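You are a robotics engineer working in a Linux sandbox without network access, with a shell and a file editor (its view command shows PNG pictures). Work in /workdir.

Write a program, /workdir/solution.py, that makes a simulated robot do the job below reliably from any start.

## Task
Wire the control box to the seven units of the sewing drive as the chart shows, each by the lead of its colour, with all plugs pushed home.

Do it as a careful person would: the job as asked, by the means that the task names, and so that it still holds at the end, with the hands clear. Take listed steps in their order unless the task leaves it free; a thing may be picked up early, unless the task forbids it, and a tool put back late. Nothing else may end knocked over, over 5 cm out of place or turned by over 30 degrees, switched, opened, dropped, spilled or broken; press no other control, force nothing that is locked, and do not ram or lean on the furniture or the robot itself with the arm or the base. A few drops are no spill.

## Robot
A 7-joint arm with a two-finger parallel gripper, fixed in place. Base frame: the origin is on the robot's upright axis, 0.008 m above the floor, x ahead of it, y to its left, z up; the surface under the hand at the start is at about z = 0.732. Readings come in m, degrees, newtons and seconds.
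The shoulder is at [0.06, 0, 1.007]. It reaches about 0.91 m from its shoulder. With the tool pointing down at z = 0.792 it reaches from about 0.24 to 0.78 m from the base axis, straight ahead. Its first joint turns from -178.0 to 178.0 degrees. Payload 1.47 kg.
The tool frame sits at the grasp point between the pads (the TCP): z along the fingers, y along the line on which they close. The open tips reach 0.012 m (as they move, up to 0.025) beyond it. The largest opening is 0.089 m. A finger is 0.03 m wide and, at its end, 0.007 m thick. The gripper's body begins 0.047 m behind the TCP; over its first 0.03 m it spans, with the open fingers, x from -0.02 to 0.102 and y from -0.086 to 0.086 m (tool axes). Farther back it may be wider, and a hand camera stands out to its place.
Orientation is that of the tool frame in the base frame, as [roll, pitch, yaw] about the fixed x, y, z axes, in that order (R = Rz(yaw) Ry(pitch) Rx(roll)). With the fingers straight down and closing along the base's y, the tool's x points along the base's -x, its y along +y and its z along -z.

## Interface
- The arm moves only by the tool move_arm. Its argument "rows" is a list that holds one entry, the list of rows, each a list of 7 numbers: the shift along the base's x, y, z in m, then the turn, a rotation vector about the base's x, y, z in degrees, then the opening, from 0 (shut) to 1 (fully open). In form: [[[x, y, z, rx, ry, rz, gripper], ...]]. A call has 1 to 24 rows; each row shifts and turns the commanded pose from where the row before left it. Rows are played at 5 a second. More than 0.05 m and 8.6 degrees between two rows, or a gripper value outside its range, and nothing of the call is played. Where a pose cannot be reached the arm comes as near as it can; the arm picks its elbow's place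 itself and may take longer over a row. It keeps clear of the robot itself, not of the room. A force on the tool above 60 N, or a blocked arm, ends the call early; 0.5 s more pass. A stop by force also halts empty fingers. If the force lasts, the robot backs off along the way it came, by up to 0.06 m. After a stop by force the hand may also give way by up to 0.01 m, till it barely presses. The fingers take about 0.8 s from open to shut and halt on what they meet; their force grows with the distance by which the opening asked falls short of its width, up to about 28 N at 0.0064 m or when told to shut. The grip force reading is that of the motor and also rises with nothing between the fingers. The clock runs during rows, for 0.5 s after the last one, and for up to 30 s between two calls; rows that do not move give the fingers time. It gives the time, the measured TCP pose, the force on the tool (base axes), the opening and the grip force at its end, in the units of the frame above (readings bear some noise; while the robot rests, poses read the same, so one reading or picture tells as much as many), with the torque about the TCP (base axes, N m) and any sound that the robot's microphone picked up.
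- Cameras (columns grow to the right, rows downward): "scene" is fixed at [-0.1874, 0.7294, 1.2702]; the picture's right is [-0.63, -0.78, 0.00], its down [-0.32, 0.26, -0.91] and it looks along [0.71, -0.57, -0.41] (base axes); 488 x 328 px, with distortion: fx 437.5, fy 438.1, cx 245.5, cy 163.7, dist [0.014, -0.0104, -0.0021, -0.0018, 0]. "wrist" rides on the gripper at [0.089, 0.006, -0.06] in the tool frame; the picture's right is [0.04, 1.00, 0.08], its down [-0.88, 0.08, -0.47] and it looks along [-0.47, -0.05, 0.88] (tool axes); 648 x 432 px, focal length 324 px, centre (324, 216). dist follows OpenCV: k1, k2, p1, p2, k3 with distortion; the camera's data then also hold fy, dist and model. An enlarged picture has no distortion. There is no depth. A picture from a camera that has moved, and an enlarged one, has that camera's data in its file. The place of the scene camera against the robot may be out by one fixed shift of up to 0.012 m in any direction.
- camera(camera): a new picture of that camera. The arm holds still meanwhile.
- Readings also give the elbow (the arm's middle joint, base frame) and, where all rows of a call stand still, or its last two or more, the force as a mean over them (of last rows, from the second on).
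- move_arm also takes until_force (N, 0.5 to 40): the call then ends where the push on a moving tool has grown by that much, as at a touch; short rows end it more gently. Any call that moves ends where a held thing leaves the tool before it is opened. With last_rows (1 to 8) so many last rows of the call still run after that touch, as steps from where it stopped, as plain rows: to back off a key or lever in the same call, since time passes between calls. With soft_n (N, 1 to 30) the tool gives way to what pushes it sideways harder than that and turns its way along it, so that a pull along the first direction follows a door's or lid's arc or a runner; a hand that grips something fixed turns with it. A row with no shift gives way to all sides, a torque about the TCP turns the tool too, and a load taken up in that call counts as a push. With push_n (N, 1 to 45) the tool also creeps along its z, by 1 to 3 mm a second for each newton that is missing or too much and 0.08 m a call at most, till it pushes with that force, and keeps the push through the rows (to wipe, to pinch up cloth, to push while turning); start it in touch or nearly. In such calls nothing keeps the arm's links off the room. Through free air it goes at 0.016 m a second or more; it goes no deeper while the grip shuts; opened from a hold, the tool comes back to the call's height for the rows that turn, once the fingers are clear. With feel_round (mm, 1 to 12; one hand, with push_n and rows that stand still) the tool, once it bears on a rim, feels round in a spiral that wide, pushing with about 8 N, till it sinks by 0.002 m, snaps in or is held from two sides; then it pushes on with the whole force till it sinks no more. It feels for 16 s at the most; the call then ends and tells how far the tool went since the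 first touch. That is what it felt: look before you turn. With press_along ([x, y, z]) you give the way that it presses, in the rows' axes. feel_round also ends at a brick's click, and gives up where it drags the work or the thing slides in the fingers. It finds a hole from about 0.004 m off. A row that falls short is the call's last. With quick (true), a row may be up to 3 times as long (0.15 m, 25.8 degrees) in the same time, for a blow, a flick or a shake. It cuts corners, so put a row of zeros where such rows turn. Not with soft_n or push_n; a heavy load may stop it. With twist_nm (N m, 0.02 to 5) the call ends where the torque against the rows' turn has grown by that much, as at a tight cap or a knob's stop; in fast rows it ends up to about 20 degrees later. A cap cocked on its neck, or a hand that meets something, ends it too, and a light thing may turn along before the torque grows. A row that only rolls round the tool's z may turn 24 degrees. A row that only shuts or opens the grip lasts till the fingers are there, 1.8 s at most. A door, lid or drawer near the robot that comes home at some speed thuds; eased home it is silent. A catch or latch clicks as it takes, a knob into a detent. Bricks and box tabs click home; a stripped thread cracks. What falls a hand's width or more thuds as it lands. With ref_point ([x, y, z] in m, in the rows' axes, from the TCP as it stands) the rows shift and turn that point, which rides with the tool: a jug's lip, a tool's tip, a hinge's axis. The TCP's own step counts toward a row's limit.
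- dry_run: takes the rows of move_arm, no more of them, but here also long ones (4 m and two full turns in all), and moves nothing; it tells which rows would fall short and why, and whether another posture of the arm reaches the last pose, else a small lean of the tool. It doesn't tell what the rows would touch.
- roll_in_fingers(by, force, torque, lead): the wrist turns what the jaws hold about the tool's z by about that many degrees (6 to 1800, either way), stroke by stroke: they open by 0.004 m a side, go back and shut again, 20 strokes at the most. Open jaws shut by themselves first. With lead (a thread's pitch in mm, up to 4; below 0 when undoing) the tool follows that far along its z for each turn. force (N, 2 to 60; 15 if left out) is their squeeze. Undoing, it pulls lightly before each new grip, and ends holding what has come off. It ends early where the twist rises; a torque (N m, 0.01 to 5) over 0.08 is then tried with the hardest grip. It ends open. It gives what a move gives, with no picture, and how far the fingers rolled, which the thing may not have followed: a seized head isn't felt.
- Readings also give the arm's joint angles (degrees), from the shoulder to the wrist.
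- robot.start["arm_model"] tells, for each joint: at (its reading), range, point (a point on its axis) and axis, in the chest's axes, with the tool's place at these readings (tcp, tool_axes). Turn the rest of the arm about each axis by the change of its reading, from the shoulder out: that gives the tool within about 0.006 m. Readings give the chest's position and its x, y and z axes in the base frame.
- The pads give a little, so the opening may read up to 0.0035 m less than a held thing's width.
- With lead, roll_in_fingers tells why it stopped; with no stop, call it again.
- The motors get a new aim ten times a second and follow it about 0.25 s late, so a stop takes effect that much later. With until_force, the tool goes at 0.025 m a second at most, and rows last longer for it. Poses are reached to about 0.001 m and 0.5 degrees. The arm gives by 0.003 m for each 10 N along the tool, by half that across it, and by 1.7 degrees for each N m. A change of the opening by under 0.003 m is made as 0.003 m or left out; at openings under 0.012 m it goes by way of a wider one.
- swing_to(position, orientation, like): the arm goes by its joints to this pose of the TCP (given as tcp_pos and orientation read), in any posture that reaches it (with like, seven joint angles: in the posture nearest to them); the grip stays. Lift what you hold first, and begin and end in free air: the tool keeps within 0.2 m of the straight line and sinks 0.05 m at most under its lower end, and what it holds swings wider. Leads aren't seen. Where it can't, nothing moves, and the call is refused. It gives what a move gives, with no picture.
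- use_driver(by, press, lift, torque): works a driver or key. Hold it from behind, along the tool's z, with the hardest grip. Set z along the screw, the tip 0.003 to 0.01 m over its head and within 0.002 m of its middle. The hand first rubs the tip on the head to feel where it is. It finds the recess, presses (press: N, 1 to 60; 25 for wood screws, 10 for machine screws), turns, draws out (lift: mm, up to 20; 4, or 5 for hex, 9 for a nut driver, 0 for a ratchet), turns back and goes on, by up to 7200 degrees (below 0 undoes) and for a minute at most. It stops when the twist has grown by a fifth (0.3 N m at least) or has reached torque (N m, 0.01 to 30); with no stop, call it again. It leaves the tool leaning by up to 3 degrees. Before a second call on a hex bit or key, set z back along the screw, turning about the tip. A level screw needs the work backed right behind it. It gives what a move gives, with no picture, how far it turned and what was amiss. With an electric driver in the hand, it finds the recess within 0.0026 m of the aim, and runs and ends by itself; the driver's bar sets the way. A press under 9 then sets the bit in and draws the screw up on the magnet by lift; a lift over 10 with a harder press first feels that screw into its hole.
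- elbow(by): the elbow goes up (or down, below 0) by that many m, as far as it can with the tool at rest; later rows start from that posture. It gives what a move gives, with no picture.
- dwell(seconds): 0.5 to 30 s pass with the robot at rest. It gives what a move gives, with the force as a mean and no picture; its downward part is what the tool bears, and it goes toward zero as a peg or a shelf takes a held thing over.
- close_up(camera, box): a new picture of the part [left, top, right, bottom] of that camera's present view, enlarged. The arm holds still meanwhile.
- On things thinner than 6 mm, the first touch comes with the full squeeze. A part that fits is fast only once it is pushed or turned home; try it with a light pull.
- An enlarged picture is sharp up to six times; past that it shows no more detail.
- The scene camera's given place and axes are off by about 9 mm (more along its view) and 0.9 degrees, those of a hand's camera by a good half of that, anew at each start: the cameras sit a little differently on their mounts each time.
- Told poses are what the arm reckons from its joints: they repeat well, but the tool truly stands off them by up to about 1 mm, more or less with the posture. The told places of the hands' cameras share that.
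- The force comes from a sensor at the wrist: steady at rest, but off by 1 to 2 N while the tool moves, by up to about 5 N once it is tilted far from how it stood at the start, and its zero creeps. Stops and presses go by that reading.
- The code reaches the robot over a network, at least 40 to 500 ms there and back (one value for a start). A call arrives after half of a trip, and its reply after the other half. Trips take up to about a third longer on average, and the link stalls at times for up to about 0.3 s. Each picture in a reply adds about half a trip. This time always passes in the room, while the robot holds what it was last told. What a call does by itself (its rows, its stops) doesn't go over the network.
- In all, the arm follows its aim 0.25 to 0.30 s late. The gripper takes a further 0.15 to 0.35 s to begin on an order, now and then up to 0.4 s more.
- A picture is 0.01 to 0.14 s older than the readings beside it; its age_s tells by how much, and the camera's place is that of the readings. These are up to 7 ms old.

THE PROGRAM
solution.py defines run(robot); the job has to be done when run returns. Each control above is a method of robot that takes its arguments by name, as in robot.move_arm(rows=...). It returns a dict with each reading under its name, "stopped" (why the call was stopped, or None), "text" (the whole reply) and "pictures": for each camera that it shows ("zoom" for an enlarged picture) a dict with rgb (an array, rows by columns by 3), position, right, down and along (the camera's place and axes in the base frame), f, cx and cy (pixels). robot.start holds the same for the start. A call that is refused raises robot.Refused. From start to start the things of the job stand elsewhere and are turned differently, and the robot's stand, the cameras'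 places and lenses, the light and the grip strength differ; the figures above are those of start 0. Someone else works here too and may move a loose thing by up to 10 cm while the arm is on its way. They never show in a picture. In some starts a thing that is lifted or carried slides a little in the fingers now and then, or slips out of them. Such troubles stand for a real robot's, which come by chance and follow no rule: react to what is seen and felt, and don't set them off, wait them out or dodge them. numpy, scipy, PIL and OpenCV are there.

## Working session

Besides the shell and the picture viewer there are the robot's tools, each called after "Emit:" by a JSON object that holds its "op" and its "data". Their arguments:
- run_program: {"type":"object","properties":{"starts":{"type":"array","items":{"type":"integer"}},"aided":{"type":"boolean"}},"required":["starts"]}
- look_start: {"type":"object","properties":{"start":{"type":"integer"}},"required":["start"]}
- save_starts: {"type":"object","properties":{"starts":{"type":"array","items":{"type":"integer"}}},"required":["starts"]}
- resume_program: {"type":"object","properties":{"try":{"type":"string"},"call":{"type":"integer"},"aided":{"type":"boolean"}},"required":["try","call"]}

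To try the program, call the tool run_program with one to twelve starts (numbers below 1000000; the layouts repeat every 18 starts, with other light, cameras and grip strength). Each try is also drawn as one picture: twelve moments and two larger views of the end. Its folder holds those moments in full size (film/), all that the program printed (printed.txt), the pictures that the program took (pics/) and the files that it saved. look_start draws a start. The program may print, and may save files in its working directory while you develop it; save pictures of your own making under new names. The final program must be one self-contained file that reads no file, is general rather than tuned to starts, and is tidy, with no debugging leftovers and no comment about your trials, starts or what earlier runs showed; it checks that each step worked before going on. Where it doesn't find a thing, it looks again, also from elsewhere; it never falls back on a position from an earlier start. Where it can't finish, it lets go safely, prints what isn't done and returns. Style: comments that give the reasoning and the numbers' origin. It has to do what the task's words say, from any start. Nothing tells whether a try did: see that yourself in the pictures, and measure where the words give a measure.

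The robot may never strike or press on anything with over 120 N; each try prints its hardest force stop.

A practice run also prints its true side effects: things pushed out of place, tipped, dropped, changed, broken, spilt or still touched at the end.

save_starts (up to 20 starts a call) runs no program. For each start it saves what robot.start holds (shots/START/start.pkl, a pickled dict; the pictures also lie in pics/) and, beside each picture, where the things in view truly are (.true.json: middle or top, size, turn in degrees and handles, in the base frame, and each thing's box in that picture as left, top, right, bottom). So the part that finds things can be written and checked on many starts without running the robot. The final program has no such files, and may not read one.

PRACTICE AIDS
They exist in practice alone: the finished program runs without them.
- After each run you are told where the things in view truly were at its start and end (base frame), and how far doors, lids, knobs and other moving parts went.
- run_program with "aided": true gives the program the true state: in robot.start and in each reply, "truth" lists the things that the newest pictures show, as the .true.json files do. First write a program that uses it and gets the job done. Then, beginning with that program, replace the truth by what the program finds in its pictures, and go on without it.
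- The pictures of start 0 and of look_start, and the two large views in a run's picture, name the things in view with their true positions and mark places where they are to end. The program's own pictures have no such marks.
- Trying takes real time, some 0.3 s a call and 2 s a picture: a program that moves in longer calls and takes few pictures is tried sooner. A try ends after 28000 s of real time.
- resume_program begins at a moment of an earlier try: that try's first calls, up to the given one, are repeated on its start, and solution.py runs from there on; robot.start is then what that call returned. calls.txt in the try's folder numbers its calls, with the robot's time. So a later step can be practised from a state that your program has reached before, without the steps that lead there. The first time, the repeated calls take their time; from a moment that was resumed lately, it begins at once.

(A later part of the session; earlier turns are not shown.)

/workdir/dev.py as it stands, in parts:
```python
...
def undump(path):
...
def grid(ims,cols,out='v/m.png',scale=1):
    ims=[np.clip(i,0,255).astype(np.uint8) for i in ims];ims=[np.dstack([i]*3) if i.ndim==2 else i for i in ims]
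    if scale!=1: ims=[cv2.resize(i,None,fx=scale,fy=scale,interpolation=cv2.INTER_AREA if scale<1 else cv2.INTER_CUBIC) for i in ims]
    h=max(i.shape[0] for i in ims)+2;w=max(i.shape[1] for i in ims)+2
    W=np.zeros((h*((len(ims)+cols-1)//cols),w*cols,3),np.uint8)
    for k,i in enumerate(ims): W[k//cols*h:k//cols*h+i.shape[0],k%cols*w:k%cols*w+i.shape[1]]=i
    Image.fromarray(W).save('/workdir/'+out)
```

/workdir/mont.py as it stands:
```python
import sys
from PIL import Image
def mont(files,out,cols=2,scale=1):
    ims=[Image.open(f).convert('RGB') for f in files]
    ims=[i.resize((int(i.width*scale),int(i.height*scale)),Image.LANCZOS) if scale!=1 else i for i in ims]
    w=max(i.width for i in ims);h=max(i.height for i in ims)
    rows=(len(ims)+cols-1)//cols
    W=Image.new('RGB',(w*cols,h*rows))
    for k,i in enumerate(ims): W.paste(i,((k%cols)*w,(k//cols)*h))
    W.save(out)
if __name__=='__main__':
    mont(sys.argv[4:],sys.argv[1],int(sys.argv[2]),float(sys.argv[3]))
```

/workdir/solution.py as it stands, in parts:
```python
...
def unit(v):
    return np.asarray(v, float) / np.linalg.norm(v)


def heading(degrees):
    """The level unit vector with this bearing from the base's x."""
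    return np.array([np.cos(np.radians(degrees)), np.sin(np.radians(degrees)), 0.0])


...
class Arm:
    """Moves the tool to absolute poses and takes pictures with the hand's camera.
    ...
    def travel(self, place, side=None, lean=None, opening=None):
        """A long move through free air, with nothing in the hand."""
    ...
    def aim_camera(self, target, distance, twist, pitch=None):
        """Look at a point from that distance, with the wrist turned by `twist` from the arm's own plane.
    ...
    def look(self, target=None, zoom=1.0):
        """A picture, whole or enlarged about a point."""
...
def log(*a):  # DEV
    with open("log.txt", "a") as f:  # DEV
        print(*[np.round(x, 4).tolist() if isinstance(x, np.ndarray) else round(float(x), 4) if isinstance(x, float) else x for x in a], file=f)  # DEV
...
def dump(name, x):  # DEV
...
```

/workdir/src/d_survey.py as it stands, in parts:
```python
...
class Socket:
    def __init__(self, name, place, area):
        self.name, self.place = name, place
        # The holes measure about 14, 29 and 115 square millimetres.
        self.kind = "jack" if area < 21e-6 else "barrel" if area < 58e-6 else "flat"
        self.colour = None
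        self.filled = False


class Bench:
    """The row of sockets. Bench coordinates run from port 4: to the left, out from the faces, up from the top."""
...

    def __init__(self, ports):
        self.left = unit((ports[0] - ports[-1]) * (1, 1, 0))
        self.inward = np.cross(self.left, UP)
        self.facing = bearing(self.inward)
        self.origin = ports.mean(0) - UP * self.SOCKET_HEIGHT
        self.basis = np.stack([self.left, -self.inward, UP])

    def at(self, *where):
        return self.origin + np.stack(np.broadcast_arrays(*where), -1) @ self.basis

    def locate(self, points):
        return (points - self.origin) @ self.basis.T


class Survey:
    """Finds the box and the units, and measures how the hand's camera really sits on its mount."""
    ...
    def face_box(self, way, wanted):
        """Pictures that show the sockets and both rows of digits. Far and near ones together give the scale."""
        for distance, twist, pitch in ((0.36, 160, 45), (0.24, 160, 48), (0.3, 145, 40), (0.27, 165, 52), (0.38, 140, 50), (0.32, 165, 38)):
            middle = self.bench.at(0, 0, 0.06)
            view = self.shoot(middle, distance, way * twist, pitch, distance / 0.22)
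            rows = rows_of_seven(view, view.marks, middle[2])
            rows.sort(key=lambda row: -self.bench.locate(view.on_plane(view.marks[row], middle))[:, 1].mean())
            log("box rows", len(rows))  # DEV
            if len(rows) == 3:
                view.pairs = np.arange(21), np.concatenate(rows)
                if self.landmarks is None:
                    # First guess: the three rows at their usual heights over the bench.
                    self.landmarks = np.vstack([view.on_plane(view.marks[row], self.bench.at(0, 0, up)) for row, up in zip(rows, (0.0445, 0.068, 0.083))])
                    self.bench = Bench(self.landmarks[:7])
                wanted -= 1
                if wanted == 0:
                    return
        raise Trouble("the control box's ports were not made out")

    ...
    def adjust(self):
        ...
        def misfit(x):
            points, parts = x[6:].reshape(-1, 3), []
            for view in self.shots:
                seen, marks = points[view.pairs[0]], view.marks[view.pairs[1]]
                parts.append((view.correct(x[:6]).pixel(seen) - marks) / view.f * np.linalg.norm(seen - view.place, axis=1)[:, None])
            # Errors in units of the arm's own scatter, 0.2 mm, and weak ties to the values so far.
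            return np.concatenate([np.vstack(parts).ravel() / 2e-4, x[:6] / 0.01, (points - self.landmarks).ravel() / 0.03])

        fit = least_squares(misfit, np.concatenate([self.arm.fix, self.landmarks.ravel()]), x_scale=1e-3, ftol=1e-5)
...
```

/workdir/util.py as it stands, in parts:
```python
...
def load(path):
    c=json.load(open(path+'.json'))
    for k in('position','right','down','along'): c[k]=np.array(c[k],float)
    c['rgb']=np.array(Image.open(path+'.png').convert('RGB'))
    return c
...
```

View /workdir/v/m.png

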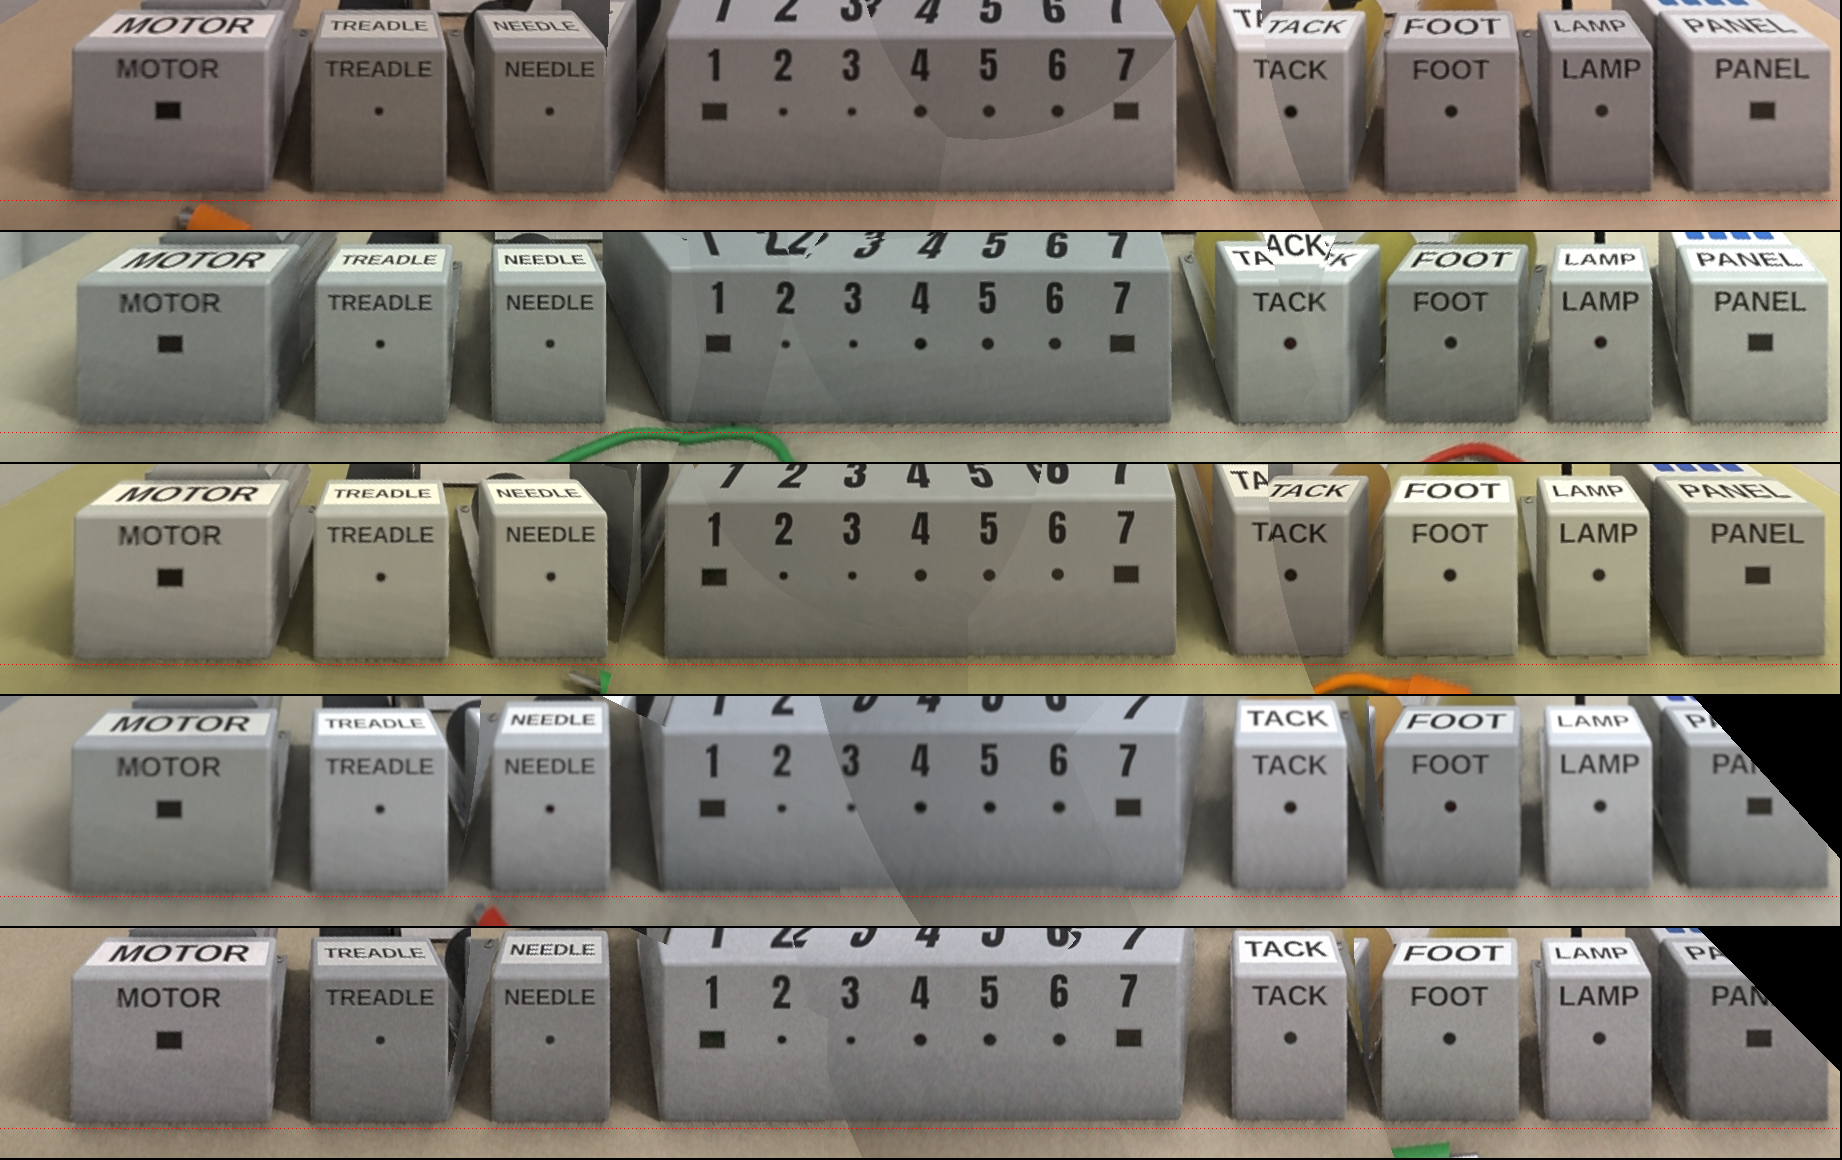

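```bash
cd /workdir
python - <<'E'
p='src/d_survey.py';s=open(p).read()
s=s.replace("""            # Errors in units of the arm's own scatter, 0.2 mm, and weak ties to the values so far.
            return np.concatenate([np.vstack(parts).ravel() / 2e-4, x[:6] / 0.01, (points - self.landmarks).ravel() / 0.03])
""","""            # All sockets stand in one level line, to about half a millimetre.
            sockets = self.bench.locate(np.vstack([points[:7], points[21:]]))
            _, out, up = (sockets - sockets.mean(0)).T
            line = np.concatenate([up, out - sockets[:, 0] * np.polyfit(sockets[:, 0], out, 1)[0]])
            # Errors in units of the arm's own scatter, 0.2 mm, and weak ties to the values so far.
            return np.concatenate([np.vstack(parts).ravel() / 2e-4, line / 3e-4, x[:6] / 0.01, (points - self.landmarks).ravel() / 0.03])
""")
s=s.replace("out - sockets[:, 0] * np.polyfit(sockets[:, 0], out, 1)[0]","out - np.polyval(np.polyfit(sockets[:, 0], out, 1), sockets[:, 0])")
s=s.replace("self.bench = Bench(self.landmarks[:7])\n\n    def face_area","self.bench = Bench(self.landmarks[:7], self.landmarks[21:])\n\n    def face_area")
s=s.replace('''    def __init__(self, ports):
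        self.left = unit((ports[0] - ports[-1]) * (1, 1, 0))
''','''    def __init__(self, ports, others=()):
        ends = others if len(others) > 1 else ports
        self.left = unit((ends[0] - ends[-1]) * (1, 1, 0))
''')
open(p,'w').write(s)
E
cat > e7.py <<'E'
def run(robot):
    arm=Arm(robot)
    s=Survey(arm);s.run();b=s.bench
    log('origin',b.origin,b.facing)
    V=[];T=list(robot.start['truth'])
    def tr():
        for t in arm.reading.get('truth',[]): T.append(t)
    for l in (.33,0,-.33)[::-s.way]:
        arm.aim_camera(b.at(l,.16,0),.37,0,2);V.append(arm.look())
    T+=robot.camera(camera='scene')['truth']
    P=[]
    for t in T:
        if 'plug' in t['name'] and all(np.linalg.norm(np.subtract(t['middle'],q['middle']))>.005 for q in P): P.append(t)
    C=[]
    rng=np.random.default_rng(int(b.origin[0]*1e5))
    pick=[t for t in P if 'white' in t['name']]+[t for t in rng.permutation(P) if 'white' not in t['name']][:3]
    pick.sort(key=lambda t:b.locate(np.array(t['middle']))[0]*s.way*-1)
    for t in pick:
        p=np.array(t['middle']);side=t['turn']+90 if 'turn' in t else 0
        arm.travel(np.array([*p[:2],b.origin[2]+.135])-heading(side)*.005,side,np.zeros(3))
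        C.append((t,arm.look(p,2.4)))
    dump('over',(V,b,arm.fix,P,C))
E
python -c "
import json,glob;print(json.load(open(glob.glob('shots/0/pics/*wrist.true.json')[0]))[:3] if 1 else 0)" 2>&1 | cut -c1-600; cat src/*.py e7.py > solution.py
```

```text
Traceback (most recent call last):
  File "<string>", line 2, in <module>
    import json,glob;print(json.load(open(glob.glob('shots/0/pics/*wrist.true.json')[0]))[:3] if 1 else 0)
                           ~~~~~~~~~~~~~~~~~~~~~~~~~~~~~~~~~~~~~~~~~~~~~~~~~~~~~~~~~~~~~~^^^^
KeyError: slice(None, 3, None)
```

Emit:
{"op": "save_starts", "data": {"starts": [18,36]}}

```text
shots/18: start.pkl, pics/000_scene.true.json, pics/000_wrist.true.json
shots/36: start.pkl, pics/000_scene.true.json, pics/000_wrist.true.json
```

```bash
cd /workdir && python -c "
import json
for s in (0,18,36):
    d=json.load(open(f'shots/{s}/pics/000_scene.true.json'))
    if s==0: print(str(d)[:700])
    k=[k for k in d if isinstance(d[k],list)][0]
    print([(t['name'],t.get('middle')) for t in d[k] if 'lead' in t['name']])
"; python mont.py v/m.png 3 1 shots/0/pics/000_scene.png shots/18/pics/000_scene.png shots/36/pics/000_scene.png
```

```text
{'time_s': 0.0, 'things': [{'name': 'blue lead', 'centre': [0.546, 0.271, 0.735], 'corners': [[0.525, 0.505, 0.738], [0.566, 0.04, 0.738], [0.566, 0.04, 0.738], [0.525, 0.505, 0.738]], 'top_z': 0.738, 'box': [110, 187, 274, 263]}, {'name': 'blue plug', 'centre': [0.523, 0.527, 0.738], 'size': [0.014, 0.012, 0.049], 'yaw': 4.0, 'tilt': 90, 'foot_top_z': [0.732, 0.744], 'box': [83, 261, 110, 276]}, {'name': 'blue plug', 'centre': [0.571, 0.018, 0.738], 'size': [0.014, 0.012, 0.049], 'yaw': -167.0, 'tilt': 90, 'foot_top_z': [0.732, 0.744], 'box': [273, 180, 285, 189]}, {'name': 'green lead', 'centre':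 [0.526, 0.038, 0.735], 'corners': [[0.508, -0.196, 0.738], [0.508, -0.196, 0.738], [0.546, 0.2
[('blue lead', None), ('green lead', None), ('yellow lead', None), ('red lead', None), ('white lead', None), ('orange lead', None)]
[('blue lead', None), ('green lead', None), ('yellow lead', None), ('red lead', None), ('white lead', None), ('orange lead', None)]
[('blue lead', None), ('green lead', None), ('yellow lead', None), ('red lead', None), ('white lead', None), ('orange lead', None)]
```

View /workdir/v/m.png

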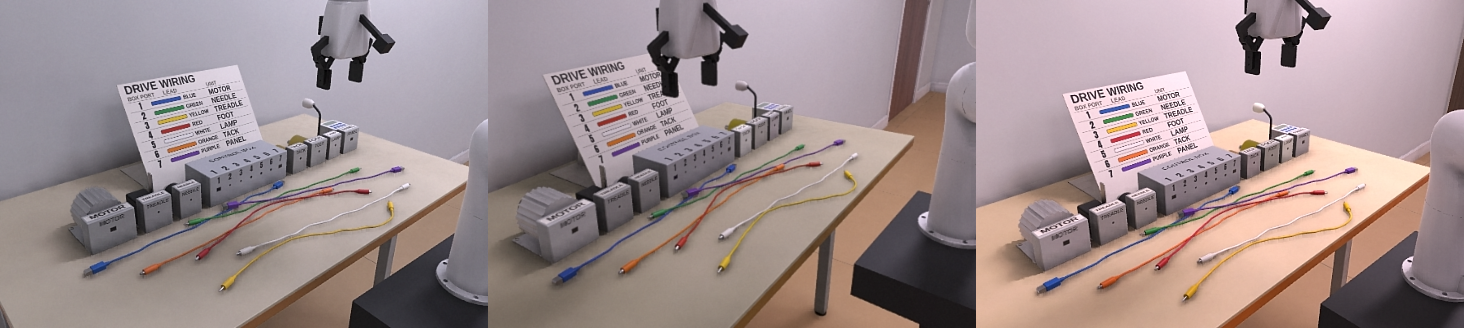

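```bash
cd /workdir; sed -i "s/\['middle'\]/['centre']/g; s/t\['turn'\]+90 if 'turn' in t else 0/t['yaw']+90/" e7.py && cat src/*.py e7.py > solution.py
```

```text
(no output)
```

Emit:
{"op": "run_program", "data": {"starts": [0,1,2,3,4,5,6,7,8], "aided": true}}

```text
start 0: the program ran to its end; ended at 76 s after 48 calls; force stops 0; side effects: none; picture: runs/015_start0/film.png
truly, at the start (base frame, m): blue lead middle [0.546, 0.271, 0.735]; blue plug middle [0.523, 0.527, 0.738], turned 4.0 degrees; blue plug middle [0.571, 0.018, 0.738], turned -167.0 degrees; green lead middle [0.526, 0.038, 0.735]; green plug middle [0.55, 0.294, 0.738], turned -12.0 degrees; green plug middle [0.506, -0.219, 0.738], turned 175.0 degrees; yellow lead middle [0.336, 0.111, 0.735]; yellow plug middle [0.335, 0.359, 0.738], turned 18.0 degrees; yellow plug middle [0.323, -0.125, 0.738], turned -138.0 degrees; red lead middle [0.477, 0.101, 0.737]; red plug middle [0.438, 0.344, 0.738], turned 18.0 degrees; red plug middle [0.41, -0.131, 0.738], turned 137.0 degrees; white lead middle [0.373, 0.014, 0.735]; white plug middle [0.393, 0.269, 0.738], turned -4.0 degrees; white plug middle [0.36, -0.242, 0.738], turned 178.0 degrees; orange lead middle [0.476, 0.194, 0.735]
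truly, at the end (base frame, m): blue lead middle [0.546, 0.271, 0.735]; blue plug middle [0.523, 0.527, 0.738], turned 4.0 degrees; blue plug middle [0.571, 0.018, 0.738], turned -167.0 degrees; green lead middle [0.526, 0.038, 0.735]; green plug middle [0.55, 0.294, 0.738], turned -12.0 degrees; green plug middle [0.506, -0.219, 0.738], turned 175.0 degrees; yellow lead middle [0.336, 0.111, 0.735]; yellow plug middle [0.335, 0.359, 0.738], turned 18.0 degrees; yellow plug middle [0.323, -0.125, 0.738], turned -138.0 degrees; red lead middle [0.477, 0.101, 0.737]; red plug middle [0.438, 0.344, 0.738], turned 18.0 degrees; red plug middle [0.41, -0.131, 0.738], turned 137.0 degrees; white lead middle [0.373, 0.014, 0.735]; white plug middle [0.393, 0.269, 0.738], turned -4.0 degrees; white plug middle [0.36, -0.242, 0.738], turned 178.0 degrees; orange lead middle [0.476, 0.194, 0.735]

start 1: the program ran to its end; ended at 84 s after 47 calls; force stops 0; side effects: none; picture: runs/015_start1/film.png
truly, at the start (base frame, m): blue lead middle [0.409, 0.346, 0.742]; blue plug middle [0.485, 0.586, 0.744], turned -36.0 degrees; blue plug middle [0.427, 0.105, 0.744], turned -151.0 degrees; green lead middle [0.555, 0.265, 0.741]; green plug middle [0.579, 0.5, 0.744], turned 25.0 degrees; green plug middle [0.514, 0.023, 0.744], turned -176.0 degrees; yellow lead middle [0.358, 0.337, 0.742]; yellow plug middle [0.328, 0.574, 0.744], turned 48.0 degrees; yellow plug middle [0.309, 0.087, 0.745], turned 162.0 degrees; red lead middle [0.516, 0.172, 0.742]; red plug middle [0.578, 0.393, 0.744], turned -39.0 degrees; red plug middle [0.531, -0.063, 0.744], turned 147.0 degrees; white lead middle [0.33, 0.233, 0.741]; white plug middle [0.328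, 0.488, 0.744], turned 0.0 degrees; white plug middle [0.329, -0.022, 0.744], turned -180.0 degrees; orange lead middle [0.429, 0.265, 0.743]
truly, at the end (base frame, m): blue lead middle [0.409, 0.346, 0.742]; blue plug middle [0.485, 0.586, 0.744], turned -36.0 degrees; blue plug middle [0.427, 0.105, 0.744], turned -151.0 degrees; green lead middle [0.555, 0.265, 0.741]; green plug middle [0.579, 0.5, 0.744], turned 25.0 degrees; green plug middle [0.514, 0.023, 0.744], turned -176.0 degrees; yellow lead middle [0.358, 0.337, 0.742]; yellow plug middle [0.328, 0.574, 0.744], turned 48.0 degrees; yellow plug middle [0.309, 0.087, 0.745], turned 162.0 degrees; red lead middle [0.516, 0.172, 0.742]; red plug middle [0.578, 0.393, 0.744], turned -39.0 degrees; red plug middle [0.531, -0.063, 0.744], turned 147.0 degrees; white lead middle [0.33, 0.233, 0.741]; white plug middle [0.328, 0.488, 0.744], turned 0.0 degrees; white plug middle [0.329, -0.022, 0.744], turned -180.0 degrees; orange lead middle [0.429, 0.265, 0.743]

start 2: the program ran to its end; ended at 63 s after 48 calls; force stops 0; side effects: none; picture: runs/015_start2/film.png
truly, at the start (base frame, m): blue lead middle [0.511, 0.142, 0.751]; blue plug middle [0.478, 0.387, 0.754], turned 29.0 degrees; blue plug middle [0.51, -0.109, 0.754], turned 169.0 degrees; green lead middle [0.6, -0.077, 0.753]; green plug middle [0.658, 0.169, 0.754], turned -30.0 degrees; green plug middle [0.549, -0.325, 0.754], turned 154.0 degrees; yellow lead middle [0.426, 0.058, 0.751]; yellow plug middle [0.455, 0.313, 0.754], turned -10.0 degrees; yellow plug middle [0.36, -0.188, 0.754], turned 154.0 degrees; red lead middle [0.503, -0.123, 0.751]; red plug middle [0.477, 0.122, 0.754], turned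 23.0 degrees; red plug middle [0.456, -0.368, 0.754], turned -174.0 degrees; white lead middle [0.383, -0.001, 0.751]; white plug middle [0.43, 0.246, 0.754], turned -4.0 degrees; white plug middle [0.334, -0.25, 0.754], turned 174.0 degrees; orange lead middle [0.581, -0.004, 0.751]
truly, at the end (base frame, m): blue lead middle [0.511, 0.142, 0.751]; blue plug middle [0.478, 0.387, 0.754], turned 29.0 degrees; blue plug middle [0.51, -0.109, 0.754], turned 169.0 degrees; green lead middle [0.6, -0.077, 0.753]; green plug middle [0.658, 0.169, 0.754], turned -30.0 degrees; green plug middle [0.549, -0.325, 0.754], turned 154.0 degrees; yellow lead middle [0.426, 0.058, 0.751]; yellow plug middle [0.455, 0.313, 0.754], turned -10.0 degrees; yellow plug middle [0.36, -0.188, 0.754], turned 154.0 degrees; red lead middle [0.503, -0.123, 0.751]; red plug middle [0.477, 0.122, 0.754], turned 23.0 degrees; red plug middle [0.456, -0.368, 0.754], turned -174.0 degrees; white lead middle [0.383, -0.001, 0.751]; white plug middle [0.43, 0.246, 0.754], turned -4.0 degrees; white plug middle [0.334, -0.25, 0.754], turned 174.0 degrees; orange lead middle [0.581, -0.004, 0.751]

start 3: the program ran to its end; ended at 70 s after 51 calls; force stops 0; side effects: none; picture: runs/015_start3/film.png
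truly, at the start (base frame, m): blue lead middle [0.423, 0.168, 0.742]; blue plug middle [0.416, 0.413, 0.745], turned -28.0 degrees; blue plug middle [0.412, -0.082, 0.745], turned 168.0 degrees; green lead middle [0.589, 0.022, 0.742]; green plug middle [0.595, 0.28, 0.745], turned -2.0 degrees; green plug middle [0.581, -0.236, 0.745], turned 178.0 degrees; yellow lead middle [0.388, 0.229, 0.742]; yellow plug middle [0.39, 0.475, 0.745], turned -30.0 degrees; yellow plug middle [0.376, -0.022, 0.745], turned 172.0 degrees; red lead middle [0.55, 0.133, 0.742]; red plug middle [0.596, 0.361, 0.745], turned -44.0 degrees; red plug middle [0.578, -0.116, 0.745], turned 179.0 degrees; white lead middle [0.347, 0.107, 0.742]; white plug middle [0.347, 0.355, 0.745], turned 21.0 degrees; white plug middle [0.336, -0.144, 0.745], turned -169.0 degrees; orange lead middle [0.522, 0.323, 0.742]
truly, at the end (base frame, m): blue lead middle [0.423, 0.168, 0.742]; blue plug middle [0.416, 0.413, 0.745], turned -28.0 degrees; blue plug middle [0.412, -0.082, 0.745], turned 168.0 degrees; green lead middle [0.589, 0.022, 0.742]; green plug middle [0.595, 0.28, 0.745], turned -2.0 degrees; green plug middle [0.581, -0.236, 0.745], turned 178.0 degrees; yellow lead middle [0.388, 0.229, 0.742]; yellow plug middle [0.39, 0.475, 0.745], turned -30.0 degrees; yellow plug middle [0.376, -0.022, 0.745], turned 172.0 degrees; red lead middle [0.55, 0.133, 0.742]; red plug middle [0.596, 0.361, 0.745], turned -44.0 degrees; red plug middle [0.578, -0.116, 0.745], turned 179.0 degrees; white lead middle [0.347, 0.107, 0.742]; white plug middle [0.347, 0.355, 0.745], turned 21.0 degrees; white plug middle [0.336, -0.144, 0.745], turned -169.0 degrees; orange lead middle [0.522, 0.323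, 0.742]

start 4: the program ran to its end; ended at 89 s after 48 calls; force stops 0; side effects: none; picture: runs/015_start4/film.png
truly, at the start (base frame, m): blue lead middle [0.315, 0.451, 0.743]; blue plug middle [0.124, 0.61, 0.746], turned 72.0 degrees; blue plug middle [0.444, 0.237, 0.746], turned -159.0 degrees; green lead middle [0.428, 0.407, 0.743]; green plug middle [0.265, 0.608, 0.746], turned 39.0 degrees; green plug middle [0.588, 0.203, 0.746], turned -142.0 degrees; yellow lead middle [0.208, 0.32, 0.745]; yellow plug middle [0.039, 0.488, 0.746], turned 79.0 degrees; yellow plug middle [0.348, 0.126, 0.746], turned -106.0 degrees; red lead middle [0.329, 0.397, 0.744]; red plug middle [0.118, 0.54, 0.746], turned 58.0 degrees; red plug middle [0.502, 0.216, 0.746], turned -149.0 degrees; white lead middle [0.279, 0.159, 0.742]; white plug middle [0.13, 0.344, 0.746], turned 66.0 degrees; white plug middle [0.434, -0.012, 0.746], turned -108.0 degrees; orange lead middle [0.371, 0.328, 0.745]
truly, at the end (base frame, m): blue lead middle [0.315, 0.451, 0.743]; blue plug middle [0.124, 0.61, 0.746], turned 72.0 degrees; blue plug middle [0.444, 0.237, 0.746], turned -159.0 degrees; green lead middle [0.428, 0.407, 0.743]; green plug middle [0.265, 0.608, 0.746], turned 39.0 degrees; green plug middle [0.588, 0.203, 0.746], turned -142.0 degrees; yellow lead middle [0.208, 0.32, 0.745]; yellow plug middle [0.039, 0.488, 0.746], turned 79.0 degrees; yellow plug middle [0.348, 0.126, 0.746], turned -106.0 degrees; red lead middle [0.329, 0.397, 0.744]; red plug middle [0.118, 0.54, 0.746], turned 58.0 degrees; red plug middle [0.502, 0.216, 0.746], turned -149.0 degrees; white lead middle [0.279, 0.159, 0.742]; white plug middle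 [0.13, 0.344, 0.746], turned 66.0 degrees; white plug middle [0.434, -0.012, 0.746], turned -108.0 degrees; orange lead middle [0.371, 0.328, 0.745]

start 5: the program ran to its end; ended at 73 s after 45 calls; force stops 0; side effects: none; picture: runs/015_start5/film.png
truly, at the start (base frame, m): blue lead middle [0.425, 0.229, 0.739]; blue plug middle [0.521, 0.459, 0.741], turned -28.0 degrees; blue plug middle [0.394, -0.019, 0.741], turned 174.0 degrees; green lead middle [0.527, 0.122, 0.739]; green plug middle [0.514, 0.365, 0.741], turned 10.0 degrees; green plug middle [0.562, -0.126, 0.741], turned -171.0 degrees; yellow lead middle [0.374, 0.284, 0.738]; yellow plug middle [0.384, 0.542, 0.741], turned -3.0 degrees; yellow plug middle [0.36, 0.027, 0.741], turned 177.0 degrees; red lead middle [0.548, 0.005, 0.738]; red plug middle [0.589, 0.253, 0.741], turned -9.0 degrees; white lead middle [0.298, 0.054, 0.738]; white plug middle [0.302, 0.296, 0.741], turned -23.0 degrees; orange lead middle [0.476, 0.261, 0.738]; orange plug middle [0.476, 0.502, 0.741], turned -26.0 degrees; orange plug middle [0.528, 0.013, 0.741], turned -171.0 degrees
truly, at the end (base frame, m): blue lead middle [0.425, 0.229, 0.739]; blue plug middle [0.521, 0.459, 0.741], turned -28.0 degrees; blue plug middle [0.394, -0.019, 0.741], turned 174.0 degrees; green lead middle [0.527, 0.122, 0.739]; green plug middle [0.514, 0.365, 0.741], turned 10.0 degrees; green plug middle [0.562, -0.126, 0.741], turned -171.0 degrees; yellow lead middle [0.374, 0.284, 0.738]; yellow plug middle [0.384, 0.542, 0.741], turned -3.0 degrees; yellow plug middle [0.36, 0.027, 0.741], turned 177.0 degrees; red lead middle [0.548, 0.005, 0.738]; red plug middle [0.589, 0.253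, 0.741], turned -9.0 degrees; white lead middle [0.298, 0.054, 0.738]; white plug middle [0.302, 0.296, 0.741], turned -23.0 degrees; orange lead middle [0.476, 0.261, 0.738]; orange plug middle [0.476, 0.502, 0.741], turned -26.0 degrees; orange plug middle [0.528, 0.013, 0.741], turned -171.0 degrees

start 6: the program ran to its end; ended at 73 s after 46 calls; force stops 0; side effects: none; picture: runs/015_start6/film.png
truly, at the start (base frame, m): blue lead middle [0.405, 0.38, 0.743]; blue plug middle [0.299, 0.61, 0.746], turned 25.0 degrees; blue plug middle [0.579, 0.211, 0.746], turned -106.0 degrees; green lead middle [0.486, 0.4, 0.743]; green plug middle [0.352, 0.601, 0.746], turned 14.0 degrees; green plug middle [0.62, 0.203, 0.746], turned -175.0 degrees; yellow lead middle [0.29, 0.378, 0.745]; yellow plug middle [0.131, 0.579, 0.746], turned 44.0 degrees; yellow plug middle [0.434, 0.165, 0.747], turned -152.0 degrees; red lead middle [0.398, 0.306, 0.744]; red plug middle [0.612, 0.175, 0.746], turned -110.0 degrees; white lead middle [0.451, 0.19, 0.745]; white plug middle [0.238, 0.323, 0.746], turned 53.0 degrees; white plug middle [0.671, 0.089, 0.746], turned -91.0 degrees; orange lead middle [0.377, 0.409, 0.746]; orange plug middle [0.238, 0.618, 0.746], turned 43.0 degrees
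truly, at the end (base frame, m): blue lead middle [0.405, 0.38, 0.743]; blue plug middle [0.299, 0.61, 0.746], turned 25.0 degrees; blue plug middle [0.579, 0.211, 0.746], turned -106.0 degrees; green lead middle [0.486, 0.4, 0.743]; green plug middle [0.62, 0.203, 0.746], turned -175.0 degrees; yellow lead middle [0.29, 0.378, 0.745]; yellow plug middle [0.131, 0.579, 0.746], turned 44.0 degrees; yellow plug middle [0.434, 0.165, 0.747], turned -152.0 degrees; red lead middle [0.398, 0.306, 0.744]; red plug middle [0.612, 0.175, 0.746], turned -110.0 degrees; white lead middle [0.451, 0.19, 0.745]; white plug middle [0.238, 0.323, 0.746], turned 53.0 degrees; white plug middle [0.671, 0.089, 0.746], turned -91.0 degrees; orange lead middle [0.377, 0.409, 0.746]; orange plug middle [0.238, 0.618, 0.746], turned 43.0 degrees; orange plug middle [0.539, 0.231, 0.747], turned -110.0 degrees

start 7: the program ran to its end; ended at 66 s after 52 calls; force stops 0; side effects: none; picture: runs/015_start7/film.png
truly, at the start (base frame, m): blue lead middle [0.496, 0.203, 0.741]; blue plug middle [0.499, 0.453, 0.745], turned -13.0 degrees; blue plug middle [0.491, -0.043, 0.744], turned -162.0 degrees; green lead middle [0.581, 0.18, 0.741]; green plug middle [0.538, 0.435, 0.744], turned 9.0 degrees; green plug middle [0.62, -0.075, 0.744], turned -171.0 degrees; yellow lead middle [0.393, 0.239, 0.741]; yellow plug middle [0.354, 0.48, 0.744], turned -17.0 degrees; yellow plug middle [0.407, -0.01, 0.744], turned 163.0 degrees; red lead middle [0.536, 0.077, 0.741]; red plug middle [0.566, 0.331, 0.745], turned 4.0 degrees; red plug middle [0.497, -0.175, 0.744], turned 172.0 degrees; white lead middle [0.301, 0.068, 0.732]; white plug middle [0.347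, 0.276, 0.746], turned -72.0 degrees; white plug middle [0.38, -0.165, 0.744], turned -158.0 degrees; orange lead middle [0.516, 0.311, 0.742]
truly, at the end (base frame, m): blue lead middle [0.496, 0.203, 0.741]; blue plug middle [0.499, 0.453, 0.745], turned -13.0 degrees; blue plug middle [0.491, -0.043, 0.744], turned -162.0 degrees; green lead middle [0.581, 0.18, 0.741]; green plug middle [0.538, 0.435, 0.744], turned 9.0 degrees; green plug middle [0.62, -0.075, 0.744], turned -171.0 degrees; yellow lead middle [0.393, 0.239, 0.741]; yellow plug middle [0.354, 0.48, 0.744], turned -17.0 degrees; yellow plug middle [0.407, -0.01, 0.744], turned 163.0 degrees; red lead middle [0.536, 0.077, 0.741]; red plug middle [0.566, 0.331, 0.745], turned 4.0 degrees; red plug middle [0.497, -0.175, 0.744], turned 172.0 degrees; white lead middle [0.301, 0.068, 0.732]; white plug middle [0.347, 0.276, 0.746], turned -72.0 degrees; white plug middle [0.38, -0.165, 0.744], turned -158.0 degrees; orange lead middle [0.516, 0.311, 0.742]

start 8: the program ran to its end; ended at 68 s after 41 calls; force stops 0; side effects: none; picture: runs/015_start8/film.png
truly, at the start (base frame, m): blue lead middle [0.241, 0.478, 0.746]; blue plug middle [0.103, 0.66, 0.748], turned 76.0 degrees; blue plug middle [0.348, 0.268, 0.748], turned -148.0 degrees; green lead middle [0.313, 0.515, 0.746]; green plug middle [0.153, 0.691, 0.748], turned 86.0 degrees; green plug middle [0.475, 0.334, 0.748], turned -113.0 degrees; yellow lead middle [0.149, 0.365, 0.746]; yellow plug middle [-0.041, 0.538, 0.748], turned 46.0 degrees; yellow plug middle [0.331, 0.184, 0.748], turned -132.0 degrees; red lead middle [0.435, 0.421, 0.745]; red plug middle [0.259, 0.606, 0.748],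 turned 43.0 degrees; red plug middle [0.607, 0.232, 0.748], turned -137.0 degrees; white lead middle [0.242, 0.275, 0.745]; white plug middle [0.057, 0.427, 0.748], turned 26.0 degrees; white plug middle [0.423, 0.117, 0.748], turned -153.0 degrees; orange lead middle [0.297, 0.454, 0.745]
truly, at the end (base frame, m): blue lead middle [0.241, 0.478, 0.746]; blue plug middle [0.103, 0.66, 0.748], turned 76.0 degrees; blue plug middle [0.348, 0.268, 0.748], turned -148.0 degrees; green lead middle [0.313, 0.515, 0.746]; green plug middle [0.153, 0.691, 0.748], turned 86.0 degrees; green plug middle [0.475, 0.334, 0.748], turned -113.0 degrees; yellow lead middle [0.149, 0.365, 0.746]; yellow plug middle [-0.041, 0.538, 0.748], turned 46.0 degrees; yellow plug middle [0.331, 0.184, 0.748], turned -132.0 degrees; red lead middle [0.435, 0.421, 0.745]; red plug middle [0.607, 0.232, 0.748], turned -137.0 degrees; white lead middle [0.242, 0.275, 0.745]; white plug middle [0.057, 0.427, 0.748], turned 26.0 degrees; white plug middle [0.423, 0.117, 0.748], turned -153.0 degrees; orange lead middle [0.297, 0.454, 0.745]; orange plug middle [0.111, 0.629, 0.748], turned 47.0 degrees
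```

```bash
cd /workdir; for s in 0 1 2 3 4 5 6 7 8; do echo $s $(grep -c 'box rows' runs/015_start$s/log.txt) $(grep -c circle runs/015_start$s/log.txt) $(grep -c 'out of reach' runs/015_start$s/log.txt) $(grep '^\[' runs/015_start$s/log.txt | wc -l) $(grep adjust runs/015_start$s/log.txt | tail -1 | sed 's/.*\] \[/[/') $(grep origin runs/015_start$s/log.txt); done; cat > t7.py <<'E'
exec(open('dev.py').read())
ims=[]
for d in sys.argv[1:]:
    V,b,fix,P,C=undump(d+'/over.pkl')
    ims+=[v.rgb for v in V]
grid(ims,3,scale=.85)
E
python t7.py runs/015_start[1246]
```

```text
0 3 3 0 14 [3.6151, 1.0586, 8.7957, 5.1184, -4.4266, 3.1096] 0.3735 origin [0.593, 0.0944, 0.7304] 2.5768
1 5 4 0 14 [0.5263, 4.873, 3.7701, -2.6705, 9.115, -9.5535] 0.6717 origin [0.6009, 0.2581, 0.735] -6.3971
2 3 3 0 14 [1.8327, -4.1531, 4.9483, 4.8691, -4.9782, 15.6023] 0.6795 origin [0.6636, 0.0091, 0.7442] -5.2291
3 3 3 1 14 [0.4825, -3.3739, 11.7317, 7.9528, 0.9514, 4.1983] 0.6539 origin [0.6199, 0.158, 0.7372] -0.599
4 3 3 0 14 [3.7409, 6.3229, -8.8866, 6.0728, 7.877, -3.0968] 0.6403 origin [0.4808, 0.4111, 0.7392] 38.085
5 3 3 1 14 [1.2602, 5.6226, 0.8948, -2.7501, 5.3464, 0.6896] 0.7753 origin [0.5961, 0.1352, 0.7339] -3.4228
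6 3 3 1 14 [-0.9534, -1.0693, -1.6189, -5.042, 4.4551, -1.8557] 0.4297 origin [0.5513, 0.4155, 0.7385] 38.9297
7 3 3 0 14 [-0.2779, 1.6642, -7.6655, 2.0637, -7.7593, 1.881] 0.6594 origin [0.6275, 0.1808, 0.7368] 3.3911
8 3 3 0 14 [2.3248, -3.5259, -18.3329, -2.1045, 11.8282, 3.162] 0.4513 origin [0.3957, 0.5294, 0.7397] 49.4018
```

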